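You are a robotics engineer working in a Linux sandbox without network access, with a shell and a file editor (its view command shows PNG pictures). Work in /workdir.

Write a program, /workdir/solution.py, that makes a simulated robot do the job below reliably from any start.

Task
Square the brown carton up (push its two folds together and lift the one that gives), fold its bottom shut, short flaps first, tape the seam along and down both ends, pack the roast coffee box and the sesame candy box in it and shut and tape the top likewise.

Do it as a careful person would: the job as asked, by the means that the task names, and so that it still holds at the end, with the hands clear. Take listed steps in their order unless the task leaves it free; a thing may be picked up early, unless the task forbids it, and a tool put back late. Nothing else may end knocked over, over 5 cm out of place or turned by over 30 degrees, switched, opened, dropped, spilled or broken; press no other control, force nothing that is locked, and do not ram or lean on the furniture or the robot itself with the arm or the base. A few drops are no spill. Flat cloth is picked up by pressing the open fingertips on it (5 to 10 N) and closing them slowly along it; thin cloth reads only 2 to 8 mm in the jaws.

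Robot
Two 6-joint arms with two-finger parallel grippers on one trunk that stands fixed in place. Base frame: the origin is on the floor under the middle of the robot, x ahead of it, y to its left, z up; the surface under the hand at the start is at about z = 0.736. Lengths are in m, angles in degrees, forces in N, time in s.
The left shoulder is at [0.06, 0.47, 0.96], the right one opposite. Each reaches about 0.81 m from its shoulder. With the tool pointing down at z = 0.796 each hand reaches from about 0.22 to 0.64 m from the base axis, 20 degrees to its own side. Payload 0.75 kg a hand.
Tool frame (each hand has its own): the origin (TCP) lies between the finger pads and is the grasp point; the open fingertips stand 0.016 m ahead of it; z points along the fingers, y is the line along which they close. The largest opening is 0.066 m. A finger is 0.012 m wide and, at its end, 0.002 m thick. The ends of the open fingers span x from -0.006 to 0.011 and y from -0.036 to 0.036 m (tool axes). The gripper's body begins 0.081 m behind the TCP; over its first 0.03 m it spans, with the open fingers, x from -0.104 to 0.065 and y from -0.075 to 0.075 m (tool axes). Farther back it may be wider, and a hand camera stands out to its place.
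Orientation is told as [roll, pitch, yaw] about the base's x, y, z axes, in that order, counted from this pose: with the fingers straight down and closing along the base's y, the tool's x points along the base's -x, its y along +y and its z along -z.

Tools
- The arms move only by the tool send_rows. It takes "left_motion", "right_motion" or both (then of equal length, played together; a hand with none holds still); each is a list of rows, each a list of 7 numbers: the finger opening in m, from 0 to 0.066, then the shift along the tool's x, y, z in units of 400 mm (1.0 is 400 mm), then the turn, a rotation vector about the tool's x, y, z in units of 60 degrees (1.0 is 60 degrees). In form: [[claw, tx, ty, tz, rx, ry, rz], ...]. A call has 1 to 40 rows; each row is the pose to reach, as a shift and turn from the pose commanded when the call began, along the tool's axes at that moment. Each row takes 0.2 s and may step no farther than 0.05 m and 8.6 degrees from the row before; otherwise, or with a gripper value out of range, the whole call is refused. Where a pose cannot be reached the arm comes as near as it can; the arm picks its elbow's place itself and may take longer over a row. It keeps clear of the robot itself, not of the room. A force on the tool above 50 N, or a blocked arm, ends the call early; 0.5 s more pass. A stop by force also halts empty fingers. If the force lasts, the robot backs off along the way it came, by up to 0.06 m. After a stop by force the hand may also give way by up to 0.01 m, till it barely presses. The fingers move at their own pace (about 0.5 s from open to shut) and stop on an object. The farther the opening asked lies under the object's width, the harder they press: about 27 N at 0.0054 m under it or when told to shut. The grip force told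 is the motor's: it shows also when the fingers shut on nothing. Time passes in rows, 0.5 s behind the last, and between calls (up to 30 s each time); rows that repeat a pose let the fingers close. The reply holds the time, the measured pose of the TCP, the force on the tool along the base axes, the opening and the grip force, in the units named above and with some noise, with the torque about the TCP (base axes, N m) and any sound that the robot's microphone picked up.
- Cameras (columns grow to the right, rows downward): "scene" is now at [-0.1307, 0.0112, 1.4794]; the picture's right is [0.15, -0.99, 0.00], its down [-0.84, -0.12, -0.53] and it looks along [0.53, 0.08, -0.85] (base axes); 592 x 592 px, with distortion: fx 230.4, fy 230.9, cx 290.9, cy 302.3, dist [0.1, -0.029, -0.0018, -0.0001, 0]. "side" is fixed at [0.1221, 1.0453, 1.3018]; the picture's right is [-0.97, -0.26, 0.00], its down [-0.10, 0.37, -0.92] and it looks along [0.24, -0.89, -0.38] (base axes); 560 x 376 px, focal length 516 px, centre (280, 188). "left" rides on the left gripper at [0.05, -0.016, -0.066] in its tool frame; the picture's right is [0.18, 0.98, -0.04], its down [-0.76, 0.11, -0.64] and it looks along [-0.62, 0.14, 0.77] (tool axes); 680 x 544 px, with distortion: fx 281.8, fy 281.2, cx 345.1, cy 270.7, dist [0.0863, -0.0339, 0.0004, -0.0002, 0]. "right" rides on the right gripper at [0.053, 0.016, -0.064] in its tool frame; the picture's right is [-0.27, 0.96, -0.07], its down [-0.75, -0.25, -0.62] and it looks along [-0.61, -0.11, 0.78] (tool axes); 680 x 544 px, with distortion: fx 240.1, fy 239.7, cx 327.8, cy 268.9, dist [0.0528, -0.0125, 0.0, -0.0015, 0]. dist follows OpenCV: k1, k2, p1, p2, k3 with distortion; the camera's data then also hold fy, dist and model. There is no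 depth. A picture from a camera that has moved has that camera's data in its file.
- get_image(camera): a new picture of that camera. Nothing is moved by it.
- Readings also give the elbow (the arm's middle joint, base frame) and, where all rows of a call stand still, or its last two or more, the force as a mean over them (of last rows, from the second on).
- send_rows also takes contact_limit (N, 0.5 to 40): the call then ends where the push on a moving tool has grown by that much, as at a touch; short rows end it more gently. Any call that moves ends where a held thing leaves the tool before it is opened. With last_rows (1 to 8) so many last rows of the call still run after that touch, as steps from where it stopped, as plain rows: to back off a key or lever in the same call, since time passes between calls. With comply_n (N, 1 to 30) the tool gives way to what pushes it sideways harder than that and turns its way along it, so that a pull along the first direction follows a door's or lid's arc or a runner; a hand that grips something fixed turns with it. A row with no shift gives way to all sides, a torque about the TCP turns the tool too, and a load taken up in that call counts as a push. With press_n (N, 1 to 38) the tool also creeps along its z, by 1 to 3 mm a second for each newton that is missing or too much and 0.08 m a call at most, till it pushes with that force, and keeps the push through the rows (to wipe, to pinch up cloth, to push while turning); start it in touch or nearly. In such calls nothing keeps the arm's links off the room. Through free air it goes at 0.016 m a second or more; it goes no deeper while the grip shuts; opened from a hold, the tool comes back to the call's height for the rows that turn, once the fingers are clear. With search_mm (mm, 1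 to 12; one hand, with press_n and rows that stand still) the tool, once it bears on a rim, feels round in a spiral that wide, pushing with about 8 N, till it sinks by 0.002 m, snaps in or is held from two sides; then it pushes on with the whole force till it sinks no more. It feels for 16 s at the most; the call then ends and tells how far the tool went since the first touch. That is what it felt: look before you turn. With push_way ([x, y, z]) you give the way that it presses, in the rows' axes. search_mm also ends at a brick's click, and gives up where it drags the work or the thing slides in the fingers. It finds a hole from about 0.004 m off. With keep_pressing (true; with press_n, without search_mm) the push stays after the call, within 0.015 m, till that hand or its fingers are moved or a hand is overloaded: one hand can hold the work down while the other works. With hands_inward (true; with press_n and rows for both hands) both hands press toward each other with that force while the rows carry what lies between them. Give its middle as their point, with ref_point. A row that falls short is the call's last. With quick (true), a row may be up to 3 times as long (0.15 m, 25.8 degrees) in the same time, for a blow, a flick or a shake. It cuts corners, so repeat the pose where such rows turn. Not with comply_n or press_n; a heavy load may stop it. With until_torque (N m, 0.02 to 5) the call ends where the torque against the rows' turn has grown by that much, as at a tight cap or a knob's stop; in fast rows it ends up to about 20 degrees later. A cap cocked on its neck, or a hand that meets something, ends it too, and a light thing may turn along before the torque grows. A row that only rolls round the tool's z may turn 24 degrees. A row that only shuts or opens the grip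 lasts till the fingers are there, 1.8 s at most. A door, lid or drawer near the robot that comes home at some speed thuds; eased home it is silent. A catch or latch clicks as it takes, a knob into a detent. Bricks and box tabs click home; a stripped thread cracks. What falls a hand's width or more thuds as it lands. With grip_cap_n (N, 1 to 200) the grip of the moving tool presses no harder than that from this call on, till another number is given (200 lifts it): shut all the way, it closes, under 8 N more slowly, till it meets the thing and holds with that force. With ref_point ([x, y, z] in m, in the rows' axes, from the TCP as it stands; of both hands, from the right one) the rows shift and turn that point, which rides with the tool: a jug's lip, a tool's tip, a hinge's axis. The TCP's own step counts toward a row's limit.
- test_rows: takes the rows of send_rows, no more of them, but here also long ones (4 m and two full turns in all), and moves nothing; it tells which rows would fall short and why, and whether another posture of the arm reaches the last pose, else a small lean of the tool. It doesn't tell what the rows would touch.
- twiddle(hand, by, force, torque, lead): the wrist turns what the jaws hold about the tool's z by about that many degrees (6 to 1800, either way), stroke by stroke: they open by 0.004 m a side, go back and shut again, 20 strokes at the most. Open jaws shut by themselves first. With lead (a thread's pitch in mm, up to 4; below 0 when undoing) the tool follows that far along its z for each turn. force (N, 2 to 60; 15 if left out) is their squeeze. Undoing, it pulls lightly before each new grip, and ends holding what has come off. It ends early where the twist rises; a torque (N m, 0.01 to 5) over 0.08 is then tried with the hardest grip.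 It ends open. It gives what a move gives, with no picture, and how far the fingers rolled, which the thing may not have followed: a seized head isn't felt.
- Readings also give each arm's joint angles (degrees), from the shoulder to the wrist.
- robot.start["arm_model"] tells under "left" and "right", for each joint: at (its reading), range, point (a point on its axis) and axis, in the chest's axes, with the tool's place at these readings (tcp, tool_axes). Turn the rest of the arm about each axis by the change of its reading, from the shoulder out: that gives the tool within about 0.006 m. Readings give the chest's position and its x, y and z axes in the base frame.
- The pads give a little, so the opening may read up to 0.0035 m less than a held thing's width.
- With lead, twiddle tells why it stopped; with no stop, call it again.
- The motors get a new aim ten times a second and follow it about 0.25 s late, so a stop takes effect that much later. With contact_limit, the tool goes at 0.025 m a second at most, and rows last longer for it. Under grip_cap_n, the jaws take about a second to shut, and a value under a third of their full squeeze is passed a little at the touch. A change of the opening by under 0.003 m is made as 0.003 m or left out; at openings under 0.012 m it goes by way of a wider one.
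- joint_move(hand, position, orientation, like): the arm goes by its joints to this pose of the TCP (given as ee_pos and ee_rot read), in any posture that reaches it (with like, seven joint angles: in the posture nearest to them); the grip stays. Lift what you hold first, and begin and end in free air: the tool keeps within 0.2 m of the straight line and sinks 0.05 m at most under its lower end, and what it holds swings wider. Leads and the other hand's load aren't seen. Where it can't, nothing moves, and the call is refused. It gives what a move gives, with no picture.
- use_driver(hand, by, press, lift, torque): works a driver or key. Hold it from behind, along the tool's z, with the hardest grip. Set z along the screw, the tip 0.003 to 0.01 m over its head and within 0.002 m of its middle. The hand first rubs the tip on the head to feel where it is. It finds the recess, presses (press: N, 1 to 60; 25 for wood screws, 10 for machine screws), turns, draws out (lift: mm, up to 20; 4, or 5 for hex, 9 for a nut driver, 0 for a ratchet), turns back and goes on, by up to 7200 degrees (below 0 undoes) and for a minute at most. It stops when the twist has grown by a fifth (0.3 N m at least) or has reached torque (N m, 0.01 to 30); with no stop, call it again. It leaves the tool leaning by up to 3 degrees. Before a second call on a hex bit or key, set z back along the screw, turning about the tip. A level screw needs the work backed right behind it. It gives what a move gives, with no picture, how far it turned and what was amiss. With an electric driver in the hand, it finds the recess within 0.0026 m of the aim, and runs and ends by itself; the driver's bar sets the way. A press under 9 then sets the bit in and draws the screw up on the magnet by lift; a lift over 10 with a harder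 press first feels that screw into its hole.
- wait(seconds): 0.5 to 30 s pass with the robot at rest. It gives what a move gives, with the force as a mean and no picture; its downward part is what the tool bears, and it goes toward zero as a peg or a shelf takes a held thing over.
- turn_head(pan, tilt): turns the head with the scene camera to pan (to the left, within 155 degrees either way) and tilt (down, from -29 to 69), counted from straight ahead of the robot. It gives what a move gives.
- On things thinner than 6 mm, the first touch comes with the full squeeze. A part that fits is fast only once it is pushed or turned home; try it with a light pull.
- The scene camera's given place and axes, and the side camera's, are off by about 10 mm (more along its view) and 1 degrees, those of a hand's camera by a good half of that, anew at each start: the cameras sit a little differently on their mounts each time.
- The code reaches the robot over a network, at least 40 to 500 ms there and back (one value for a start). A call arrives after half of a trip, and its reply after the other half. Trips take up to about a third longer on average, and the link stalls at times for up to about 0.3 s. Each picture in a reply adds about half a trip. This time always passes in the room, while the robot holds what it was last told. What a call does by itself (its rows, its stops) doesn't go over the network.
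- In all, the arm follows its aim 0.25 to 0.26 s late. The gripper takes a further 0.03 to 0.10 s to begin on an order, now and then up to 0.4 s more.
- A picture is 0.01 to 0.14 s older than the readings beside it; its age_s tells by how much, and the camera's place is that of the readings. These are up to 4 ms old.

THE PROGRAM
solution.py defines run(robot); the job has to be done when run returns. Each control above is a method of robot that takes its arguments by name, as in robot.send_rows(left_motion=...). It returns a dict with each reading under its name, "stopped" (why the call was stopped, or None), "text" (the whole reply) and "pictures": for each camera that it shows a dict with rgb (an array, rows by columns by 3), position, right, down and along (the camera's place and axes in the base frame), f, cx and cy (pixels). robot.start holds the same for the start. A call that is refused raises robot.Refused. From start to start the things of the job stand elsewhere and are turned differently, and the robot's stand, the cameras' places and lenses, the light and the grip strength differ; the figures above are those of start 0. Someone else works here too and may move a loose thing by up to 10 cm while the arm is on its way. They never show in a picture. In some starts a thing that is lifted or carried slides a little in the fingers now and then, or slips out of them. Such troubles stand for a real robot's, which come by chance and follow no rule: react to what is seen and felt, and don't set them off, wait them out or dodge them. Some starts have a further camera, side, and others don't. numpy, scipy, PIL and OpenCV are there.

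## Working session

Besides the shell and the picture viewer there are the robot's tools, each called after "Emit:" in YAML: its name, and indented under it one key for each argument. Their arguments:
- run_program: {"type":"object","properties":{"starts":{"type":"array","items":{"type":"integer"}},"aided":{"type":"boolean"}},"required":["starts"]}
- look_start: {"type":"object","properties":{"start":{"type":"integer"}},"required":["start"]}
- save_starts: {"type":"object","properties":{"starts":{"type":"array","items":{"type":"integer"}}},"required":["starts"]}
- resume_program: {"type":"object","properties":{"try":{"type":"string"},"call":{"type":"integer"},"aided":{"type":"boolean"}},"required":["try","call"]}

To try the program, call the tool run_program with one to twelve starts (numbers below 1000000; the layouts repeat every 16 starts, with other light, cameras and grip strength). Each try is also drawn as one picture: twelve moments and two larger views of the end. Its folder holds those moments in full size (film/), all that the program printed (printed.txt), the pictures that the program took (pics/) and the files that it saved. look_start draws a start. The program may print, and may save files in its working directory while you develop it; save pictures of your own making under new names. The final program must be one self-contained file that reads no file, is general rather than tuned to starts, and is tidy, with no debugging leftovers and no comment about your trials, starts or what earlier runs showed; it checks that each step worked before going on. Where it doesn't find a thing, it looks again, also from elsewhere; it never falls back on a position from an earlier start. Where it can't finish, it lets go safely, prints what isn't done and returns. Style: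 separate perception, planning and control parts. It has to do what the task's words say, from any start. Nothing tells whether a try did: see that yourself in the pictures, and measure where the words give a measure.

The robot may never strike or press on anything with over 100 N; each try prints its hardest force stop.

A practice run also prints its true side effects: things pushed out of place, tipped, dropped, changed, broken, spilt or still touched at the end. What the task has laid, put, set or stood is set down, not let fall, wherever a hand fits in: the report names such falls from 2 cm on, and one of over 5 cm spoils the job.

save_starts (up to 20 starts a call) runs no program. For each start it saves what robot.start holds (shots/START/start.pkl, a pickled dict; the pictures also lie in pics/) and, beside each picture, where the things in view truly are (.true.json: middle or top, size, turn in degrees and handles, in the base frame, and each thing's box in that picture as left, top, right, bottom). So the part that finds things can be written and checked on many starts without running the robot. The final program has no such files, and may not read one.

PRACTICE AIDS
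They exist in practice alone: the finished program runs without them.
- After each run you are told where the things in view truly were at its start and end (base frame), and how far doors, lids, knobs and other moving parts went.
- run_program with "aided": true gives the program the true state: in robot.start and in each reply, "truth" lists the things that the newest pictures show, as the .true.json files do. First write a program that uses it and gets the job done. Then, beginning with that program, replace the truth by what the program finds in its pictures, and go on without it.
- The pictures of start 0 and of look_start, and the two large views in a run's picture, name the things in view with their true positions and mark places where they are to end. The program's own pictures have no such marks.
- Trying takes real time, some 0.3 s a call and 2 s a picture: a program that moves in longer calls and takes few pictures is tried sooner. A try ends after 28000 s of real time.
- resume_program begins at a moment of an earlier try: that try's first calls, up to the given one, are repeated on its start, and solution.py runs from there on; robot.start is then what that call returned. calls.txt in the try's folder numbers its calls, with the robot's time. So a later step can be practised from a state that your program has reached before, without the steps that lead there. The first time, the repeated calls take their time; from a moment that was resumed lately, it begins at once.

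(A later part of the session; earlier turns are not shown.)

```bash
cd /workdir; sed -n 1,140p src/h_job.py
```

```text
# ----------------------------------------------------------------------------
# The job
# ----------------------------------------------------------------------------

SHUT = (90, 90, 90, 90)
GENTLE_SQUEEZES, FULL_SQUEEZE = (6, 9, 10, 11), 200
TRIES = 4

LYING_SPREAD = (0.02, 0.02, 0, 0, 0, 5, 6, 0, 0, 0, 0)
SUNKEN_SPREAD = (0.03, 0.03, 0, 0, 0, 8, 15, 0, 0, 0, 0)
HANGING_SPREAD = (0.02, 0.02, 0.01, 10, 10, 10, 10, 0, 0, 0, 0)
STANDING_SPREAD = (0.025, 0.025, 0, 0, 0, 10, 8, 3, 3, 3, 3)
OPEN_SPREAD = (0.025, 0.025, 0, 0, 0, 8, 1.5, 3, 3, 8, 6)
SHUT_SPREAD = (0.025, 0.025, 0, 0, 0, 8, 1.5, 0, 0, 0, 0)


def require(condition, complaint):
    if not condition:
        raise Failure(complaint)


def close_to(a, b, distance, angle):
    return norm((a - b)[:3, 3]) < distance and norm(rotation_between(a, b)) < angle


class Workshop:
    """What is known of the bench and the things on it, and how the arms get about among them."""

    def __init__(self, robot):
        self.rig = Rig(robot)
        self.sight = Sight(self.rig)
        self.left, self.right = self.rig.arms
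        self.room = Room(BENCH_HEIGHT, *np.ones(Plan.GRID.shape))
        self.flat = self.carton = self.gun = None
        self.boxes = {}

    def things(self, *but):
        """The bulk of the things that lie on the bench, without the named ones."""
        bulks = {name: box.shape() for name, box in self.boxes.items()}
        if self.gun is not None:
            bulks["tape gun"] = gun_bulk(self.gun)
        if self.carton or self.flat is not None:
            bulks["carton"] = self.carton.shape() if self.carton else flat_bulk(self.flat)
        return [solid for name, bulk in bulks.items() if name not in but for solid in bulk]

    def views_of(self, name, *arms):
        return [view.without(self.things(name)) for view in self.sight.look(*arms)]

    def glances(self, name, arms):
        """Views in which to seek a thing: as the arms stand, then with the idle ones parked, then from their hands."""
        views = self.views_of(name, *arms)
        yield views
        if arms:
            yield views[1:]
            return
        idle = [arm for arm in self.rig.arms if not arm.holds and not arm.push.any()]
        self.park(*idle)
        yield self.views_of(name)
        for arm in idle:
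            for share in (0.75, 0):
                target = np.array([0.42, share * arm.model.shoulder[1], self.room.bench])
                for q in self.viewpoints(arm, target, 0.33, 1):
                    self.swing(arm, q, OPEN)
                    yield self.views_of(name, arm)[1:]
            self.park(arm)

    def viewpoints(self, arm, target, nearest, count):
        def is_free(q):
            return self.room.clearances(arm.spheres(q), cuboids).min() > 0.06

        cuboids = self.things()
        return viewpoints(arm.model, target, (nearest, 0.38), is_free, count)

    def seek(self, name, find, arms):
        for found in map(find, self.glances(name, arms)):
            if found is not None:
                return found
        raise Failure(f"the {name} is not to be seen")

    def see_flat(self, *arms):
        self.flat = self.seek("carton", lambda views: find_flat_carton(views, self.room.bench, last=self.flat), arms)
        self.carton = None
        return self.flat

    def see_carton(self, guess, spread, *arms, resting=True, or_else=()):
        bench = self.room.bench if resting else None
        carton = find_carton(self.views_of("carton", *arms), (guess, *or_else), spread, bench)
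        require(carton, "the carton does not look as it should")
        self.flat, self.carton = None, carton
        return carton

    def see_box(self, name, *arms):
        self.boxes[name] = self.seek(name, lambda views: find_box(views, self.room, name, self.boxes.get(name)), arms)
        return self.boxes[name]

    def see_gun(self, *arms):
        self.gun = self.seek("tape gun", lambda views: find_gun(views, self.room.bench, self.gun), arms)
        return self.gun

    def map_room(self, view, bench):
        self.room = Room(bench, *survey_bench(view, bench, self.things()))

    def survey(self, view, bench):
        """Finds the bench's extent, and what shows of the gun and the boxes, round the known flat carton."""
        self.boxes, self.gun = {}, find_gun([view.without(flat_shape(self.flat))], bench)
        self.map_room(view, bench)
        for name in 2 * list(BOX_SIZES):
            box = find_box([view.without(self.things(name))], self.room, name)
            if box:
                self.boxes[name] = box
        self.map_room(view, bench)

    def swing(self, arm, goal, grip=None):
        """Takes an arm to these joint angles, round whatever is in the way and never turning its load over."""
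        arm.ease()
        other = self.rig.other(arm)
        cuboids, others = self.things(), other.spheres(other.q)
        least = min(0.02, elbow_room(arm.model, arm.aim_q), elbow_room(arm.model, goal)) - 0.005

        def allowed(q):
            return arm.model.tool(q)[2, :3] @ arm.cargo.top > -0.3 and elbow_room(arm.model, q) > least

        def clearances(spheres):
            return self.room.clearances(spheres, cuboids, others)

        for _ in range(TRIES):
            route = Router(arm.spheres, clearances, allowed, arm.aim_q, goal).route()
            require(route, f"the {arm.name} arm finds no way")
            with suppress(FellShort):
                return self.rig.swing(arm, route, grip)
        raise Failure(f"the {arm.name} arm does not follow its way")

    def travel(self, arm, *poses, grip=None):
        """Takes a hand to the first pose, in a posture from which it can go on through the others."""
        path = best_path(arm.model, list(poses), arm.aim_q)
        require(path, f"the {arm.name} hand cannot reach {poses[-1][:3, 3].round(2)}")
        self.swing(arm, path[0], grip)
```

```bash
cd /workdir; sed -n 560,960p src/h_job.py
```

```text
        rim = self.carton.rim
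        rig.move(left.to(*way(self.carton)))
        for angle, lag, gap in ((63, 15, 0.014), (70, 38, 0.024), (80, 65, 0.03), (90, 102, 0.03), (91, 114, 0.03)):
            rig.steer(left.to(by_corner(rim, angle, lag, gap), grip=gap), most=6)
        left.ease()
        rig.move(left.to(push=-8 * Z))
        right.ease()
        above = raised(right.aim, 0.04)
        rig.move(right.to(above, shift(*-0.04 * rim[:3, 1]) @ backed(above, 0.08), grip=0.04), speed=0.08)
        rig.move(left.to(on_left_flap(rim, 0), grip=0), speed=0.04)
        rig.move(left.to(push=-28 * Z))
        self.carton = replace(self.carton, upper=(90, 90, self.carton.upper[2], 90))
        rim = self.see_carton(self.carton, OPEN_SPREAD).rim
        require(apply(inverse(rim) @ left.pose, TIP * Z)[1] > 0.008, "the left hand slid off its flap")
        sweep = [on_right_flap(rim, angle) for angle in (-45, -15, 5, 25, 45, 62, 78)] + [on_right_flap(rim, 90, 0.05)]
        self.travel(right, on_right_flap(rim, -65, 0.095), *sweep, grip=0)
        rig.steer(right.to(*sweep), most=7)
        right.ease()
        rig.move(right.to(push=-15 * Z))
        rig.move(left.to(push=-3 * Z))
        for share in np.linspace(0, 1, 5):
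            tool = blend(on_left_flap(rim, 0.012), astride_seam(rim, 0.012), share)
            rig.move(left.to(tool, grip=share * OPEN), speed=0.05)
        rig.steer(left.to(astride_seam(rim, 0), push=-8 * Z), most=3)
        rig.move(left.to(push=-28 * Z), right.to(push=0))
        rig.move(right.to(backed(right.aim, 0.12)))
        self.park(right)
        self.see_carton(replace(self.carton, upper=SHUT), SHUT_SPREAD)

    def fold(self):
        self.splay(self.places.sealing)
        self.fold_short_flaps()
        self.fold_long_flaps()

    # Taping

    def grip_gun(self, grip):
        """Shuts the right hand on the handle of the lying gun, unless that turns out to have been moved."""
        rig, right, expected = self.rig, self.right, self.gun
        self.travel(right, raised(expected @ grip, 0.1), expected @ grip, grip=OPEN)
        if not close_to(self.see_gun(right), expected, 0.015, 8):
            return False
        tool = self.gun @ grip
        rig.steer(right.to(raised(tool, 0.055), grip=0.05), most=2, speed=0.08)
        rig.reach_down(right, tool)
        rig.move(right.to(grip=0), hold=4)
        require(0.016 < right.gap < 0.028, "the fingers missed the tape gun")
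        return True

    def release_gun(self, base):
        rig, right = self.rig, self.right
        self.gun, self.gun_grip, right.cargo = base, None, right.NOTHING
        right.ease()
        rig.move(right.to(), hold=1)
        rig.move(right.to(grip=0.05), hold=2)
        rig.move(right.to(raised(right.aim, 0.08)))

    def drag_gun(self, goal):
        """Draws a gun whose handle is out of reach toward a goal, with the fingertips pressed on its hub."""
        rig, right, way = self.rig, self.right, (goal - self.gun)[:3, 3]
        above, down = (on_gun(right.model, self.gun, height) for height in (0.04, 0))
        stroke = shift(*way * min(1, 0.1 / (norm(way) + 1e-9)))
        self.travel(right, above, down, stroke @ down, grip=0)
        rig.steer(right.to(above, down), most=2)
        rig.move(right.to(push=-14 * Z))
        rig.steer(right.to(stroke @ down), speed=0.04, again=1)
        right.ease()
        rig.move(right.to(right.pose, push=0))
        rig.move(right.to(raised(right.aim, 0.08)))
        self.gun = stroke @ self.gun

    def slide_gun(self, goal):
        """Slides the lying gun toward a goal, and tells by what change of its pose that would be undone."""
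        right, start, others = self.right, self.gun, self.things("tape gun")
        stroke = gun_stroke(right.model, lambda spheres: self.room.clearances(spheres, others), start, goal)
        if stroke is None:
            self.drag_gun(goal)
            return inverse(self.gun) @ start
        grip, end = stroke
        if not self.grip_gun(grip):
            return np.eye(4)
        self.rig.steer(right.to(raised(end, 0.001) @ grip), most=4, again=1)
        self.release_gun(end)
        return inverse(end) @ start

    def lift_gun(self):
        """Picks the gun up; where it lies awkwardly for the grip that it is worked with, it is slid a little first."""
        self.see_gun()
        for _ in range(5):
            place = next(gun_places(self.right.model, self.gun, GUN_GRIP, 7), None)
            require(place is not None, "the tape gun is out of reach")
            if not close_to(place, self.gun, 0.001, 1):
                place = next(gun_places(self.right.model, self.gun, GUN_GRIP, 15), place)
                self.gun_way_back = self.slide_gun(place) @ self.gun_way_back
            elif self.grip_gun(GUN_GRIP):
                self.gun_home, self.gun = self.gun, None
                self.hold_gun(GUN_GRIP)
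                self.rig.move(self.right.to(raised(self.right.aim, 0.06)), speed=0.04)
                return self.hold_gun(about_hold(turn_y(-4)) @ GUN_GRIP)
        raise Failure("the tape gun does not stay in its place")

    def bring_gun(self):
        """Brings the gun upright to the carton's far end."""
        rim = self.see_carton(self.carton, SHUT_SPREAD).rim
        way = (rolling(rim @ shift(y=-0.13), 0.14, 0.02, 0), rolling(rim, 0.14, -TAIL, 0),
               rolling(rim, 0, 0, 0), rolling(rim, -0.126, -TAIL, 58))
        self.travel(self.right, *(gun @ self.gun_grip for gun in way))
        self.see_held_gun()

    def hold_gun(self, grip):
        self.gun_grip = grip
        self.right.cargo = Cargo(filling_spheres(gun_bulk(np.eye(4)), grip), grip[2, :3], GUN_WEIGHT,
                                 apply(inverse(grip), GUN_MIDDLE), apply(inverse(grip), ROLLER))

    def see_held_gun(self):
        base = find_held_gun(self.sight.look(self.right), self.right.pose @ inverse(self.gun_grip))
        require(base is not None, "the tape gun does not sit in the hand")
        self.hold_gun(inverse(base) @ self.right.pose)

    def return_gun(self):
        right, places = self.right, (self.gun_home @ about_hold(turn_z(turn)) for turn in (0, 5, -5, 10, -10))
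        tools = ([raised(place @ self.gun_grip, height) for height in (0.05, 0.015, 0)] for place in places)
        way = next((way for way in tools if best_path(right.model, way, PARKED)), None)
        require(way, "the tape gun's place is out of reach")
        self.travel(right, *way)
        require(right.holds, "the tape gun has left the fingers")
        self.rig.steer(right.to(*way[1:]), most=3, speed=0.04)
        self.release_gun(way[-1] @ inverse(self.gun_grip))

    def restore_gun(self):
        """Sees to it that the gun lies where it is due: it is laid down there or, if it lies elsewhere, slid there."""
        if self.gun_grip is not None:
            self.return_gun()
        for _ in range(7):
            if self.gun_home is None or close_to(self.see_gun(), self.gun_home, 0.02, 13):
                self.gun_home = None
                return
            self.slide_gun(self.gun_home)
            self.park(self.right)
        raise Failure("the tape gun is not back in its place")

    def lay_strip(self):
        """Lays one strip up the far end, along the seam and down the near end, and cuts it."""
        rig, left, right, rim = self.rig, self.left, self.right, self.carton.rim
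        far, wall = rim[:3, 0], END + ROLLER_RADIUS

        def tool(along, height, tilt=0):
            return rolling(rim, along, height, tilt) @ self.gun_grip

        def roll(along, height, tilt, push):
            rig.move(right.to(tool(along, height, tilt), push=push), speed=0.035)

        def roller():
            return apply(inverse(rim) @ right.pose, right.cargo.nose)

        rig.listen()
        rig.steer(right.to(shift(*-0.08 * rim[:3, 1]) @ tool(0.145, -0.02), tool(0.14, -TAIL)), most=2, speed=0.08)
        require("thud" not in rig.listen(), "the tape gun has slid in the hand")
        roll(wall, -TAIL, 0, 0)
        for force in (6, 8, 10):
            roll(wall, -TAIL, 0, -force * far)
            if "rip" in rig.listen():
                break
        else:
            raise Failure("the tape does not take")
        right.ease()
        roll(wall, -0.012, 6, -force * far)
        on_wall = roller()[0]
        for height in np.arange(-0.004, 0.03, 0.003):
            roll(wall - 0.004, height, 6, -force * far)
            if roller()[0] < on_wall - 0.009:
                break
        for height in max(height, roller()[2] - 0.002) + np.arange(0, 0.013, 0.003):
            roll(0.108, height, 6, -5 * far)
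            if roller()[0] < on_wall - 0.014:
                break
        else:
            raise Failure("the roller is caught at the carton's edge")
        roll(0.095, ROLLER_RADIUS, 6, -4 * far - 4 * Z)
        roll(0.06, ROLLER_RADIUS, 5, -2 * far - 8 * Z)
        roll(0.02, ROLLER_RADIUS, 5, -2 * far - 12 * Z)
        require("rip" in rig.listen(), "the tape does not unwind")
        rig.move(left.to(push=0))
        rig.move(left.to(raised(left.aim, 0.03)))
        rig.move(left.to(shift(*0.07 * rim[:3, 1]) @ left.aim, beside_seam(rim, 0.025), grip=0))
        rig.move(left.to(beside_seam(rim, 0.005)), speed=0.06)
        rig.move(left.to(push=-25 * Z))
        for along, tilt in ((-0.03, 25), (-0.08, 45), (-0.105, 58)):
            roll(along, ROLLER_RADIUS, tilt, -6 * Z)
        on_top = roller()[2]
        for along in np.arange(-0.111, -0.14, -0.003):
            roll(along, 0, 58, -6 * Z)
            if roller()[2] < on_top - 0.015:
                break
        roll(-wall, -0.02, 58, 4.5 * far)
        give = np.clip(wall + roller()[0], 0, 0.008)
        roll(give - wall, -0.035, 58, 6 * far)
        rig.listen()
        for tilt in (45, 40, 35, 30):
            roll(give - wall, -0.039, tilt, 4 * far)
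            if "snap" in rig.listen():
                break
        else:
            raise Failure("the tape was not cut")
        away = tool(-0.15, 0.01 - TAIL, tilt), shift(*-0.04 * rim[:3, 1]) @ tool(-0.16, 0.04, tilt)
        rig.move(right.to(*away, push=0), speed=0.05)
        rig.move(left.to(push=0))
        rig.move(left.to(backed(left.aim, 0.1)))

    def hold_seam(self):
        """Sets the left hand astride the seam again."""
        self.let_go(self.left)
        rim = self.see_carton(self.carton, SHUT_SPREAD).rim
        self.travel(self.left, astride_seam(rim, 0.07), astride_seam(rim, 0), grip=OPEN)
        self.rig.steer(self.left.to(astride_seam(rim, 0), push=-8 * Z), most=3)
        self.rig.move(self.left.to(push=-28 * Z))

    def tape(self):
        if not close_to(self.left.aim, astride_seam(self.carton.rim, 0), 0.03, 15):
            self.hold_seam()
        if self.gun_grip is None:
            self.restore_gun()
            self.lift_gun()
        self.bring_gun()
        self.lay_strip()
        try:
            self.attempt(self.restore_gun)
        except Failure:
            self.let_go(self.right)
        self.check_seal()

    def check_seal(self):
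        """Looks at the seam and the near end from the head, and at the far end from the right hand."""
        right, rim = self.right, self.see_carton(self.carton, SHUT_SPREAD).rim
        seam = [(along, 0, CARD / 2) for along in np.linspace(-0.1, 0.1, 21)]
        near, far = ([(along, 0, -depth) for depth in np.linspace(0.008, 0.03, 6)] for along in (-END, END))
        view = self.views_of("carton")[0]
        require(taped_share(view, rim, seam) > 0.9, "the seam is not taped all along")
        require(taped_share(view, rim, near) > 0.8, "the near end is not taped")
        eyes = apply(rim, [(0.23, -0.13, 0.1), (0.21, -0.15, 0.09), (0.19, -0.17, 0.06)])
        require(any(taped_share(view, self.see_carton(self.carton, SHUT_SPREAD, right).rim, far) > 0.8
                    for view in self.peer(right, eyes, apply(rim, far[-1]), -Z)), "the far end is not taped")
        self.park(right)

    # Packing

    def push_over_to_left(self):
        """Pushes the carton to where the left hand can lie level at its side."""
        rig, right, goal = self.rig, self.right, self.places.turning
        foot = raised(self.see_carton(self.carton, SHUT_SPREAD).middle, -HALF_TUBE)
        way = unit(foot[:3, 1] + goal[:3, 1]) * max(0.01, (goal - foot)[1, 3])
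        goal = pose(foot[:3, 3] + way, goal[:3, :3])
        self.travel(right, clamping(foot, -1, 0, 0.12, 0.035), clamping(goal, -1, 0, 0.088), grip=OPEN)
        rig.move(right.to(clamping(foot, -1, 0, 0.088, 0.01), clamping(goal, -1, 0, 0.088)), speed=0.04)
        rig.move(right.to(clamping(goal, -1, 0, 0.088, 0.02)))
        self.see_carton(replace(self.carton, middle=raised(goal, HALF_TUBE)), SHUT_SPREAD)

    def turn_over(self):
        rig, left, right, goal = self.rig, self.left, self.right, self.places.turned
        hands = ((left, 1), (right, -1))
        stages = ((0, 0.115), (20, 0.15), (45, 0.162), (90, 0.155), (135, 0.162), (160, 0.15), (180, 0.11))

        def way(side):
            return [clamping(foot, side, *stage) for stage in stages] + [clamping(goal, side, 180, 0.105)]

        self.push_over_to_left()
        foot = raised(self.carton.middle, -HALF_TUBE)
        for arm, side in hands:
            self.travel(arm, clamping(foot, side, 0, 0.12, 0.035), *way(side), grip=0.05 * (side > 0))
        expected, foot = foot, raised(self.see_carton(self.carton, SHUT_SPREAD).middle, -HALF_TUBE)
        require(close_to(foot, expected, 0.015, 6), "the carton was moved")
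        rig.steer(*(arm.to(clamping(foot, side, 0, 0.092, 0.012)) for arm, side in hands), most=2)
        rig.move(*(arm.to(clamping(foot, side, 0, 0.092)) for arm, side in hands), speed=0.04)
        rig.move(*(arm.to(push=-10 * side * foot[:3, 1]) for arm, side in hands))
        rig.move(*(arm.to(*way(side)[:-1]) for arm, side in hands), speed=0.08)
        rig.move(*(arm.to(way(side)[-1], clamping(goal, side, 180, 0.086), push=-10 * side * goal[:3, 1])
                   for arm, side in hands), speed=0.03)
        rig.move(left.to(push=0), right.to(push=0))
        rig.move(*(arm.to(clamping(goal, side, 180, 0.09, 0.02), clamping(goal, side, 180, 0.15, 0.04))
                   for arm, side in hands), speed=0.06)
        self.see_carton(Carton(goal, lower=90), OPEN_SPREAD)

    def lower_box(self, along):
        """Sets the held box crosswise in the carton and tells whether it went in; else it is taken out again."""
        rig, left, (box, grip) = self.rig, self.left, self.held_box
        entry = np.clip(along, 0, 0.02)

        def tool(along, height):
            return stowed(self.carton, box, along, height) @ grip

        self.travel(left, tool(entry, 0.2), tool(entry, 0.085), tool(along, 0))
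        self.see_carton(self.carton, OPEN_SPREAD)
        try:
            for height in (0.18, 0.13, 0.085, 0.065, 0.035, 0.012, 0):
                rig.steer(left.to(tool(entry if height > 0.08 else along, height)), most=2, speed=0.07)
                if left.lag[2] < -0.016:
                    return False
            self.release_box(left)
            return True
        finally:
            way_out = (tool(entry, up) for up in (0.085, 0.19) if up > height)
            rig.move(left.to(backed(left.aim, 0.035), *way_out), speed=0.08)

    def pack(self, name):
        """Sets a box in the carton, at its near end or else beside what is in it."""
        if name not in self.boxes and self.see_packed(name):
            return
        self.see_box(name)
        if not self.grasps(self.left, name, PACKING_GRIPS):
            self.set_aside(name)
        self.take_box(self.left, name, PACKING_GRIPS)
        along = -0.06
        for taken in self.packed.values():
            along = np.copysign(np.clip(0.083 - abs(taken), 0.016, 0.06), -taken)
        places = np.clip(along + np.sign(along) * np.array([0, -0.01, 0.015, 0.03]), -0.068, 0.068)
        require(any(map(self.lower_box, places)), f"the {name} does not go in")
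        require(self.see_packed(name), f"the {name} is not in the carton")

    def see_packed(self, name):
        """Looks for a box in the carton from the left hand, from more than one side because the boxes are glossy."""
        middle = self.see_carton(self.carton, OPEN_SPREAD).middle
        eyes = apply(middle, [(0.05, 0.04, 0.28), (0, 0.11, 0.28), (-0.05, 0.05, 0.28)])
        for view in self.peer(self.left, eyes, middle[:3, 3], -middle[:3, 1]):
            along = find_packed(view, self.carton, name)
            if along is not None:
                self.packed[name] = along
                return True
        return False

    # Keeping order

    def tidy_up(self):
        """Slides the gun back by as much as it had to be slid before, and takes the hands away."""
        if not close_to(self.gun_way_back, np.eye(4), 0.001, 1):
            self.gun_home, self.gun_way_back = self.gun @ self.gun_way_back, np.eye(4)
        self.park(self.left, self.right)
        self.restore_gun()

    def clear_hand(self, arm):
        """Sets down what the hand still holds, or else draws it back from what it touches."""
        arm.ease()
        self.rig.move(arm.to(arm.pose, push=0), hold=5 if arm.cargo.weight else 0)
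        if arm.holds and arm.cargo.weight:
            self.rig.move(arm.to(raised(arm.aim, 0.03)), speed=0.05)
            if self.held_box is None:
                return self.return_gun()
            box = self.held_box[0]
            places = parking_places(self.room, self.left.model, self.places, box, self.things())
            return self.put_box(arm, [box.base, *places])
        if arm.cargo.weight:
            self.held_box, self.gun_grip, arm.cargo = None, None, arm.NOTHING
        if arm.holds:
            self.rig.move(arm.to(grip=min(OPEN, arm.gap + 0.025)), hold=2)
        self.rig.move(arm.to(backed(arm.aim, 0.07)), speed=0.06, grip_cap_n=FULL_SQUEEZE)

    def let_go(self, *arms):
        for arm in arms:
            for _ in range(TRIES):
                with suppress(Failure):
                    self.clear_hand(arm)
                if not arm.cargo.weight:
                    break
        for arm in arms:
            with suppress(Failure):
                self.park(arm)

    def attempt(self, step, *arguments):
        """Does a step; where it fails, the hands let go and begin it anew. Flaps that wait for their tape stay held."""
        for left in range(TRIES, 0, -1):
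            try:
                return step(*arguments)
            except Failure as failure:
                if left == 1:
                    raise
                print(f"Trying again, because {failure}")
                self.let_go(*([self.right] if step == self.tape else self.rig.arms))
                require(self.held_box is None, "a box could not be set down")

    def steps(self):
        """What has to be done, in its order, with the step that does it and that step's arguments."""
        return {"find the carton": [self.calibrate],
                "find the other things": [self.choose_places],
                "set one box ready": [self.make_room],
                "set the other box ready": [self.make_room],
                "lay the carton out": [self.lay_out],
                "measure the work place": [self.calibrate_again],
                "open the carton": [self.open_up],
                "stand it up": [self.stand_up],
                "square it": [self.square_up],
                "fold the bottom shut": [self.fold],
                "tape the bottom": [self.tape],
                "turn the carton over": [self.turn_over],
                "spread its top flaps": [lambda: self.splay(self.places.packing)],
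                "pack the roast coffee box": [self.pack, "roast coffee box"],
                "pack the sesame candy box": [self.pack, "sesame candy box"],
                "fold the top shut": [self.fold],
                "tape the top": [self.tape],
                "put the tape gun back": [self.tidy_up]}


def run(robot):
```

```bash
cd /workdir; ls runs/119_start238 runs/119_start238/film; ls runs/119_start238/pics | tail -30; cat runs/119_start238/printed.txt | tail; echo; ls runs/119_start239/pics | tail -30; cat runs/119_start239/printed.txt | tail; cat dev/sc.py
```

```text
runs/119_start238:
calls.txt
film
film.png
pics
printed.txt
solution.py

runs/119_start238/film:
00_0s.png
01_373s.png
02_721s.png
03_817s.png
04_947s.png
05_1006s.png
06_1064s.png
07_1189s.png
08_1220s.png
09_1243s.png
10_1260s.png
11_1289s.png
767_right.json
767_right.png
770_scene.json
770_scene.png
771_right.json
771_right.png
777_scene.json
777_scene.png
780_scene.json
780_scene.png
783_scene.json
783_scene.png
784_right.json
784_right.png
787_scene.json
787_scene.png
788_right.json
788_right.png
794_scene.json
794_scene.png
797_scene.json
797_scene.png
800_scene.json
800_scene.png
801_right.json
801_right.png
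804_scene.json
804_scene.png
805_right.json
805_right.png
Trying again, because stopped in row 35 (right hand): the held thing left the tool; the commanded pose is now the measured one
Trying again, because the tape gun is not to be seen
Trying again, because the tape gun is not to be seen
Trying again, because the tape gun is not to be seen
Trying again, because the tape gun is not to be seen
Trying again, because the tape gun is not to be seen
Giving up, because the tape gun is not to be seen. Not done: tape the top; put the tape gun back.

651_right.json
651_right.png
654_scene.json
654_scene.png
655_right.json
655_right.png
661_scene.json
661_scene.png
664_scene.json
664_scene.png
667_scene.json
667_scene.png
668_right.json
668_right.png
671_scene.json
671_scene.png
672_right.json
672_right.png
678_scene.json
678_scene.png
681_scene.json
681_scene.png
684_scene.json
684_scene.png
685_right.json
685_right.png
688_scene.json
688_scene.png
689_right.json
689_right.png
Trying again, because stopped in row 5 (left hand): the held thing left the tool; the commanded pose is now the measured one
Trying again, because stopped in row 30 (right hand): the held thing left the tool; the commanded pose is now the measured one
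Trying again, because the tape gun is not to be seen
Trying again, because the tape gun is not to be seen
Giving up, because the tape gun is not to be seen. Not done: tape the top; put the tape gun back.
"""sc.py RUN n n n : crops of head pictures"""
from lib import *
T=[];N=[]
for n in sys.argv[2:]:
    f=f'/workdir/runs/{sys.argv[1]}/pics/{int(n):03d}_scene.png'; c=json.load(open(f[:-3]+'json')); d=np.array([.42,.12,.80])-c['position']
    u,v=(int(c[k]+c['f']*(d@c[a])/(d@c['along'])) for k,a in(('cx','right'),('cy','down'))); k=c['f']/230
    T.append(cv2.imread(f)[v-int(60*k):v+int(55*k),max(0,u-int(120*k)):u+int(100*k)]); N.append(n)
sheet(T,3,400,210,names=N)
```

```bash
cd /workdir; cat src/b_shapes.py
```

```text
# ----------------------------------------------------------------------------
# Shapes: a thing is a list of convex solids, each given by its vertices
# ----------------------------------------------------------------------------

LENGTH, WIDTH, CARD = 0.22, 0.15, 0.004
LONG_HINGE, SHORT_HINGE, FLAP = 0.0505, 0.0465, 0.077
HALF_TUBE = LONG_HINGE + FLAP
HALF_SHUT = LONG_HINGE + CARD / 2
END = LENGTH / 2 + CARD
SIDE = WIDTH / 2 + CARD

BOX_SIZES = {"sesame candy box": (0.111, 0.050, 0.040), "roast coffee box": (0.121, 0.052, 0.060)}

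ROLLER, ROLLER_RADIUS = np.array([0.1405, -0.0515, 0.0315]), 0.0122
ROLL, ROLL_RADIUS, HUB_RADIUS = np.array([0.0355, 0.009, 0.0315]), 0.054, 0.0365
TAPE_WIDTH = 0.048
GUN_RED_PARTS = slice(2)
GUN_HOLD, GUN_MIDDLE, GUN_WEIGHT = np.array([-0.044, -0.017, 0.022]), np.array([0.005, 0, 0.027]), 4.1

DECK_EDGE, DECK_TOP = 0.18, 0.833
BENCH_HEIGHT, WORK_DEPTH = 0.74, 0.66
FINGER_SPHERES, HAND_SPHERES = 8, 16


def cuboid(low, high):
    return np.array([(x, y, z) for x in (low[0], high[0]) for y in (low[1], high[1]) for z in (low[2], high[2])])


def cylinder(middle, radius, height, sides=24):
    angles = np.arange(sides) * 360 / sides
    ring = np.c_[radius * cos(angles), radius * sin(angles), np.zeros(sides)] + middle
    return np.r_[ring - Z * height / 2, ring + Z * height / 2]


def placed(values):
    """The pose of (x, y, z, heading)."""
    return shift(*values[:3]) @ turn_z(values[3])


def nudged(matrix, change):
    """A pose shifted, and turned about its own origin, along the room's axes."""
    return pose(matrix[:3, 3] + change[:3], twist(change)[:3, :3] @ matrix[:3, :3])


@dataclass
class Carton:
    """The opened carton round its middle. Flap angles go near, far, right, left and count inward."""

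    middle: np.ndarray
    corner: float = 90.0
    upper: tuple = (0, 0, 0, 0)
    lower: float = 0.0

    @classmethod
    def lying(cls, base, corner):
        """On a long wall; base is on the bench under that wall's centre."""
        return cls(base @ shift(WIDTH / 2 * cos(corner), 0, CARD + WIDTH / 2 * sin(corner)) @ turn_x(90), corner)

    @property
    def rim(self):
        return self.middle @ shift(z=LONG_HINGE)

    @property
    def upright(self):
        return self.middle[2, 2] > 0.9

    def end_wall(self, end):
        return self.middle @ shift(end * LENGTH / 2) @ turn_z(self.corner - 90) @ shift(end * CARD / 2)

    def shape(self):
        across = WIDTH / 2 * np.array([cos(self.corner), sin(self.corner), 0])
        walls = ((-LENGTH / 2 * X, self.corner - 90, WIDTH / 2, SHORT_HINGE),
                 (LENGTH / 2 * X, self.corner + 90, WIDTH / 2, SHORT_HINGE),
                 (-across, 90, LENGTH / 2, LONG_HINGE),
                 (across, -90, LENGTH / 2, LONG_HINGE))
        solids = []
        for (centre, inward, half, hinge), upper in zip(walls, self.upper):
            wall = self.middle @ shift(*centre) @ turn_z(inward) @ shift(-CARD / 2)
            solids.append(apply(wall, cuboid((-CARD / 2, -half, -hinge), (CARD / 2, half, hinge))))
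            for way, angle in ((1, upper), (-1, self.lower)):
                flap = cuboid((-CARD / 2, 0.002 - half, 0), (CARD / 2, half - 0.002, way * FLAP))
                solids.append(apply(wall @ shift(z=way * hinge) @ turn_y(way * angle), flap))
        return solids

    def changed(self, change):
        """Shifted (three values), turned (three), sheared (one) and with its upper flaps bent (four)."""
        return Carton(nudged(self.middle, change), self.corner + change[6], tuple(self.upper + change[7:]), self.lower)

    def resting(self, height):
        return replace(self, middle=shift(z=height - np.vstack(self.shape())[:, 2].min()) @ self.middle)


@dataclass
class Box:
    name: str
    base: np.ndarray
    size: np.ndarray

    def shape(self):
        return [apply(self.base, cuboid(self.size * (-0.5, -0.5, 0), self.size * (0.5, 0.5, 1)))]

    def changed(self, change):
        """Shifted (three values), turned (three), scaled (one) and stretched (three)."""
        return Box(self.name, nudged(self.base, change), self.size * (1 + change[6]) + change[7:])


def flat_top(along):
    """Height of the flat carton's upper face."""
    return 2 * CARD + np.minimum(along + LENGTH / 2, WIDTH) * sin(2)


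def flat_shape(base):
    """The upper face of the flat carton, and the long flaps that show from under its short ones."""
    left, crease, right = -LENGTH / 2 - 0.0006, WIDTH - LENGTH / 2, WIDTH + LENGTH / 2 + 0.0006
    plates = ((left, crease, LONG_HINGE), (crease, right, LONG_HINGE),
              (left + 0.0036, crease, SHORT_HINGE + FLAP), (crease, right - 0.0036, HALF_TUBE - 0.0003))
    upper = [[(x, y, flat_top(x)) for x in (a, b) for y in (-half, half)] for a, b, half in plates]
    lower = [(x, y, CARD) for x in (left + 0.004, crease) for y in (0.001 - HALF_TUBE, HALF_TUBE - 0.001)]
    return [apply(base, plate) for plate in upper + [lower]]


def flat_bulk(base):
    return [apply(base, cuboid((-LENGTH / 2, -HALF_TUBE, 0), (LENGTH / 2 + WIDTH, HALF_TUBE, 0.014)))]


def gun_shape(base):
    """The coloured parts of the tape gun, which lies on its side: handle, hub, roll, roller and the tape between."""
    handle = np.vstack([cuboid((-0.154, -0.0277, 0.012) + bevel, (-0.023, -0.0063, 0.0466) - bevel)
                        for bevel in 0.0035 * (1 - np.eye(3))])
    roll, roller = cylinder(ROLL, ROLL_RADIUS, TAPE_WIDTH), cylinder(ROLLER, ROLLER_RADIUS, TAPE_WIDTH, 12)
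    hub = cylinder(ROLL + 0.025 * Z, HUB_RADIUS, 0.001)
    return [apply(base, part) for part in (handle, hub, roll, roller, np.r_[roller[[7, 19]], roll[[1, 25]]])]


def about_hold(change):
    """A change of the gun's pose, made about the place where its handle is held."""
    return shift(*GUN_HOLD) @ change @ shift(*-GUN_HOLD)


def gun_bulk(base):
    return [apply(base, cuboid((-0.155, -0.03, 0), (-0.015, -0.005, 0.046))),
            apply(base, cuboid((-0.017, -0.05, 0), (0.095, 0.066, 0.058))),
            apply(base, cuboid((0.07, -0.066, 0), (0.155, 0.02, 0.058)))]


def arm_spheres(links, gap):
    """Spheres (x, y, z, radius) that enclose an arm; the hand's come first."""
    shoulder, elbow, wrist, _, tool = links
    finger = ((0.001, 0.010, 0.007), (0.005, -0.005, 0.013), (0.011, -0.025, 0.022), (0.016, -0.05, 0.029))
    hand = [(0.002, side * (gap / 2 + out), z, radius) for side in (-1, 1) for out, z, radius in finger]
    hand += [(0, y, -0.085, 0.03) for y in (-0.055, -0.02, 0.02, 0.055)]
    hand += [(0.055, 0, -0.078, 0.03), (-0.084, 0, -0.113, 0.038), (-0.01, 0, -0.125, 0.038), (0, 0, -0.165, 0.04)]
    hand = np.array(hand)
    spheres = [np.c_[apply(tool, hand[:, :3]), hand[:, 3]]]
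    for start, end in ((wrist, elbow), (elbow, shoulder)):
        spheres.append(np.c_[np.linspace(start[:3, 3], end[:3, 3], 7, endpoint=False), np.full(7, 0.048)])
    return np.vstack(spheres)
```

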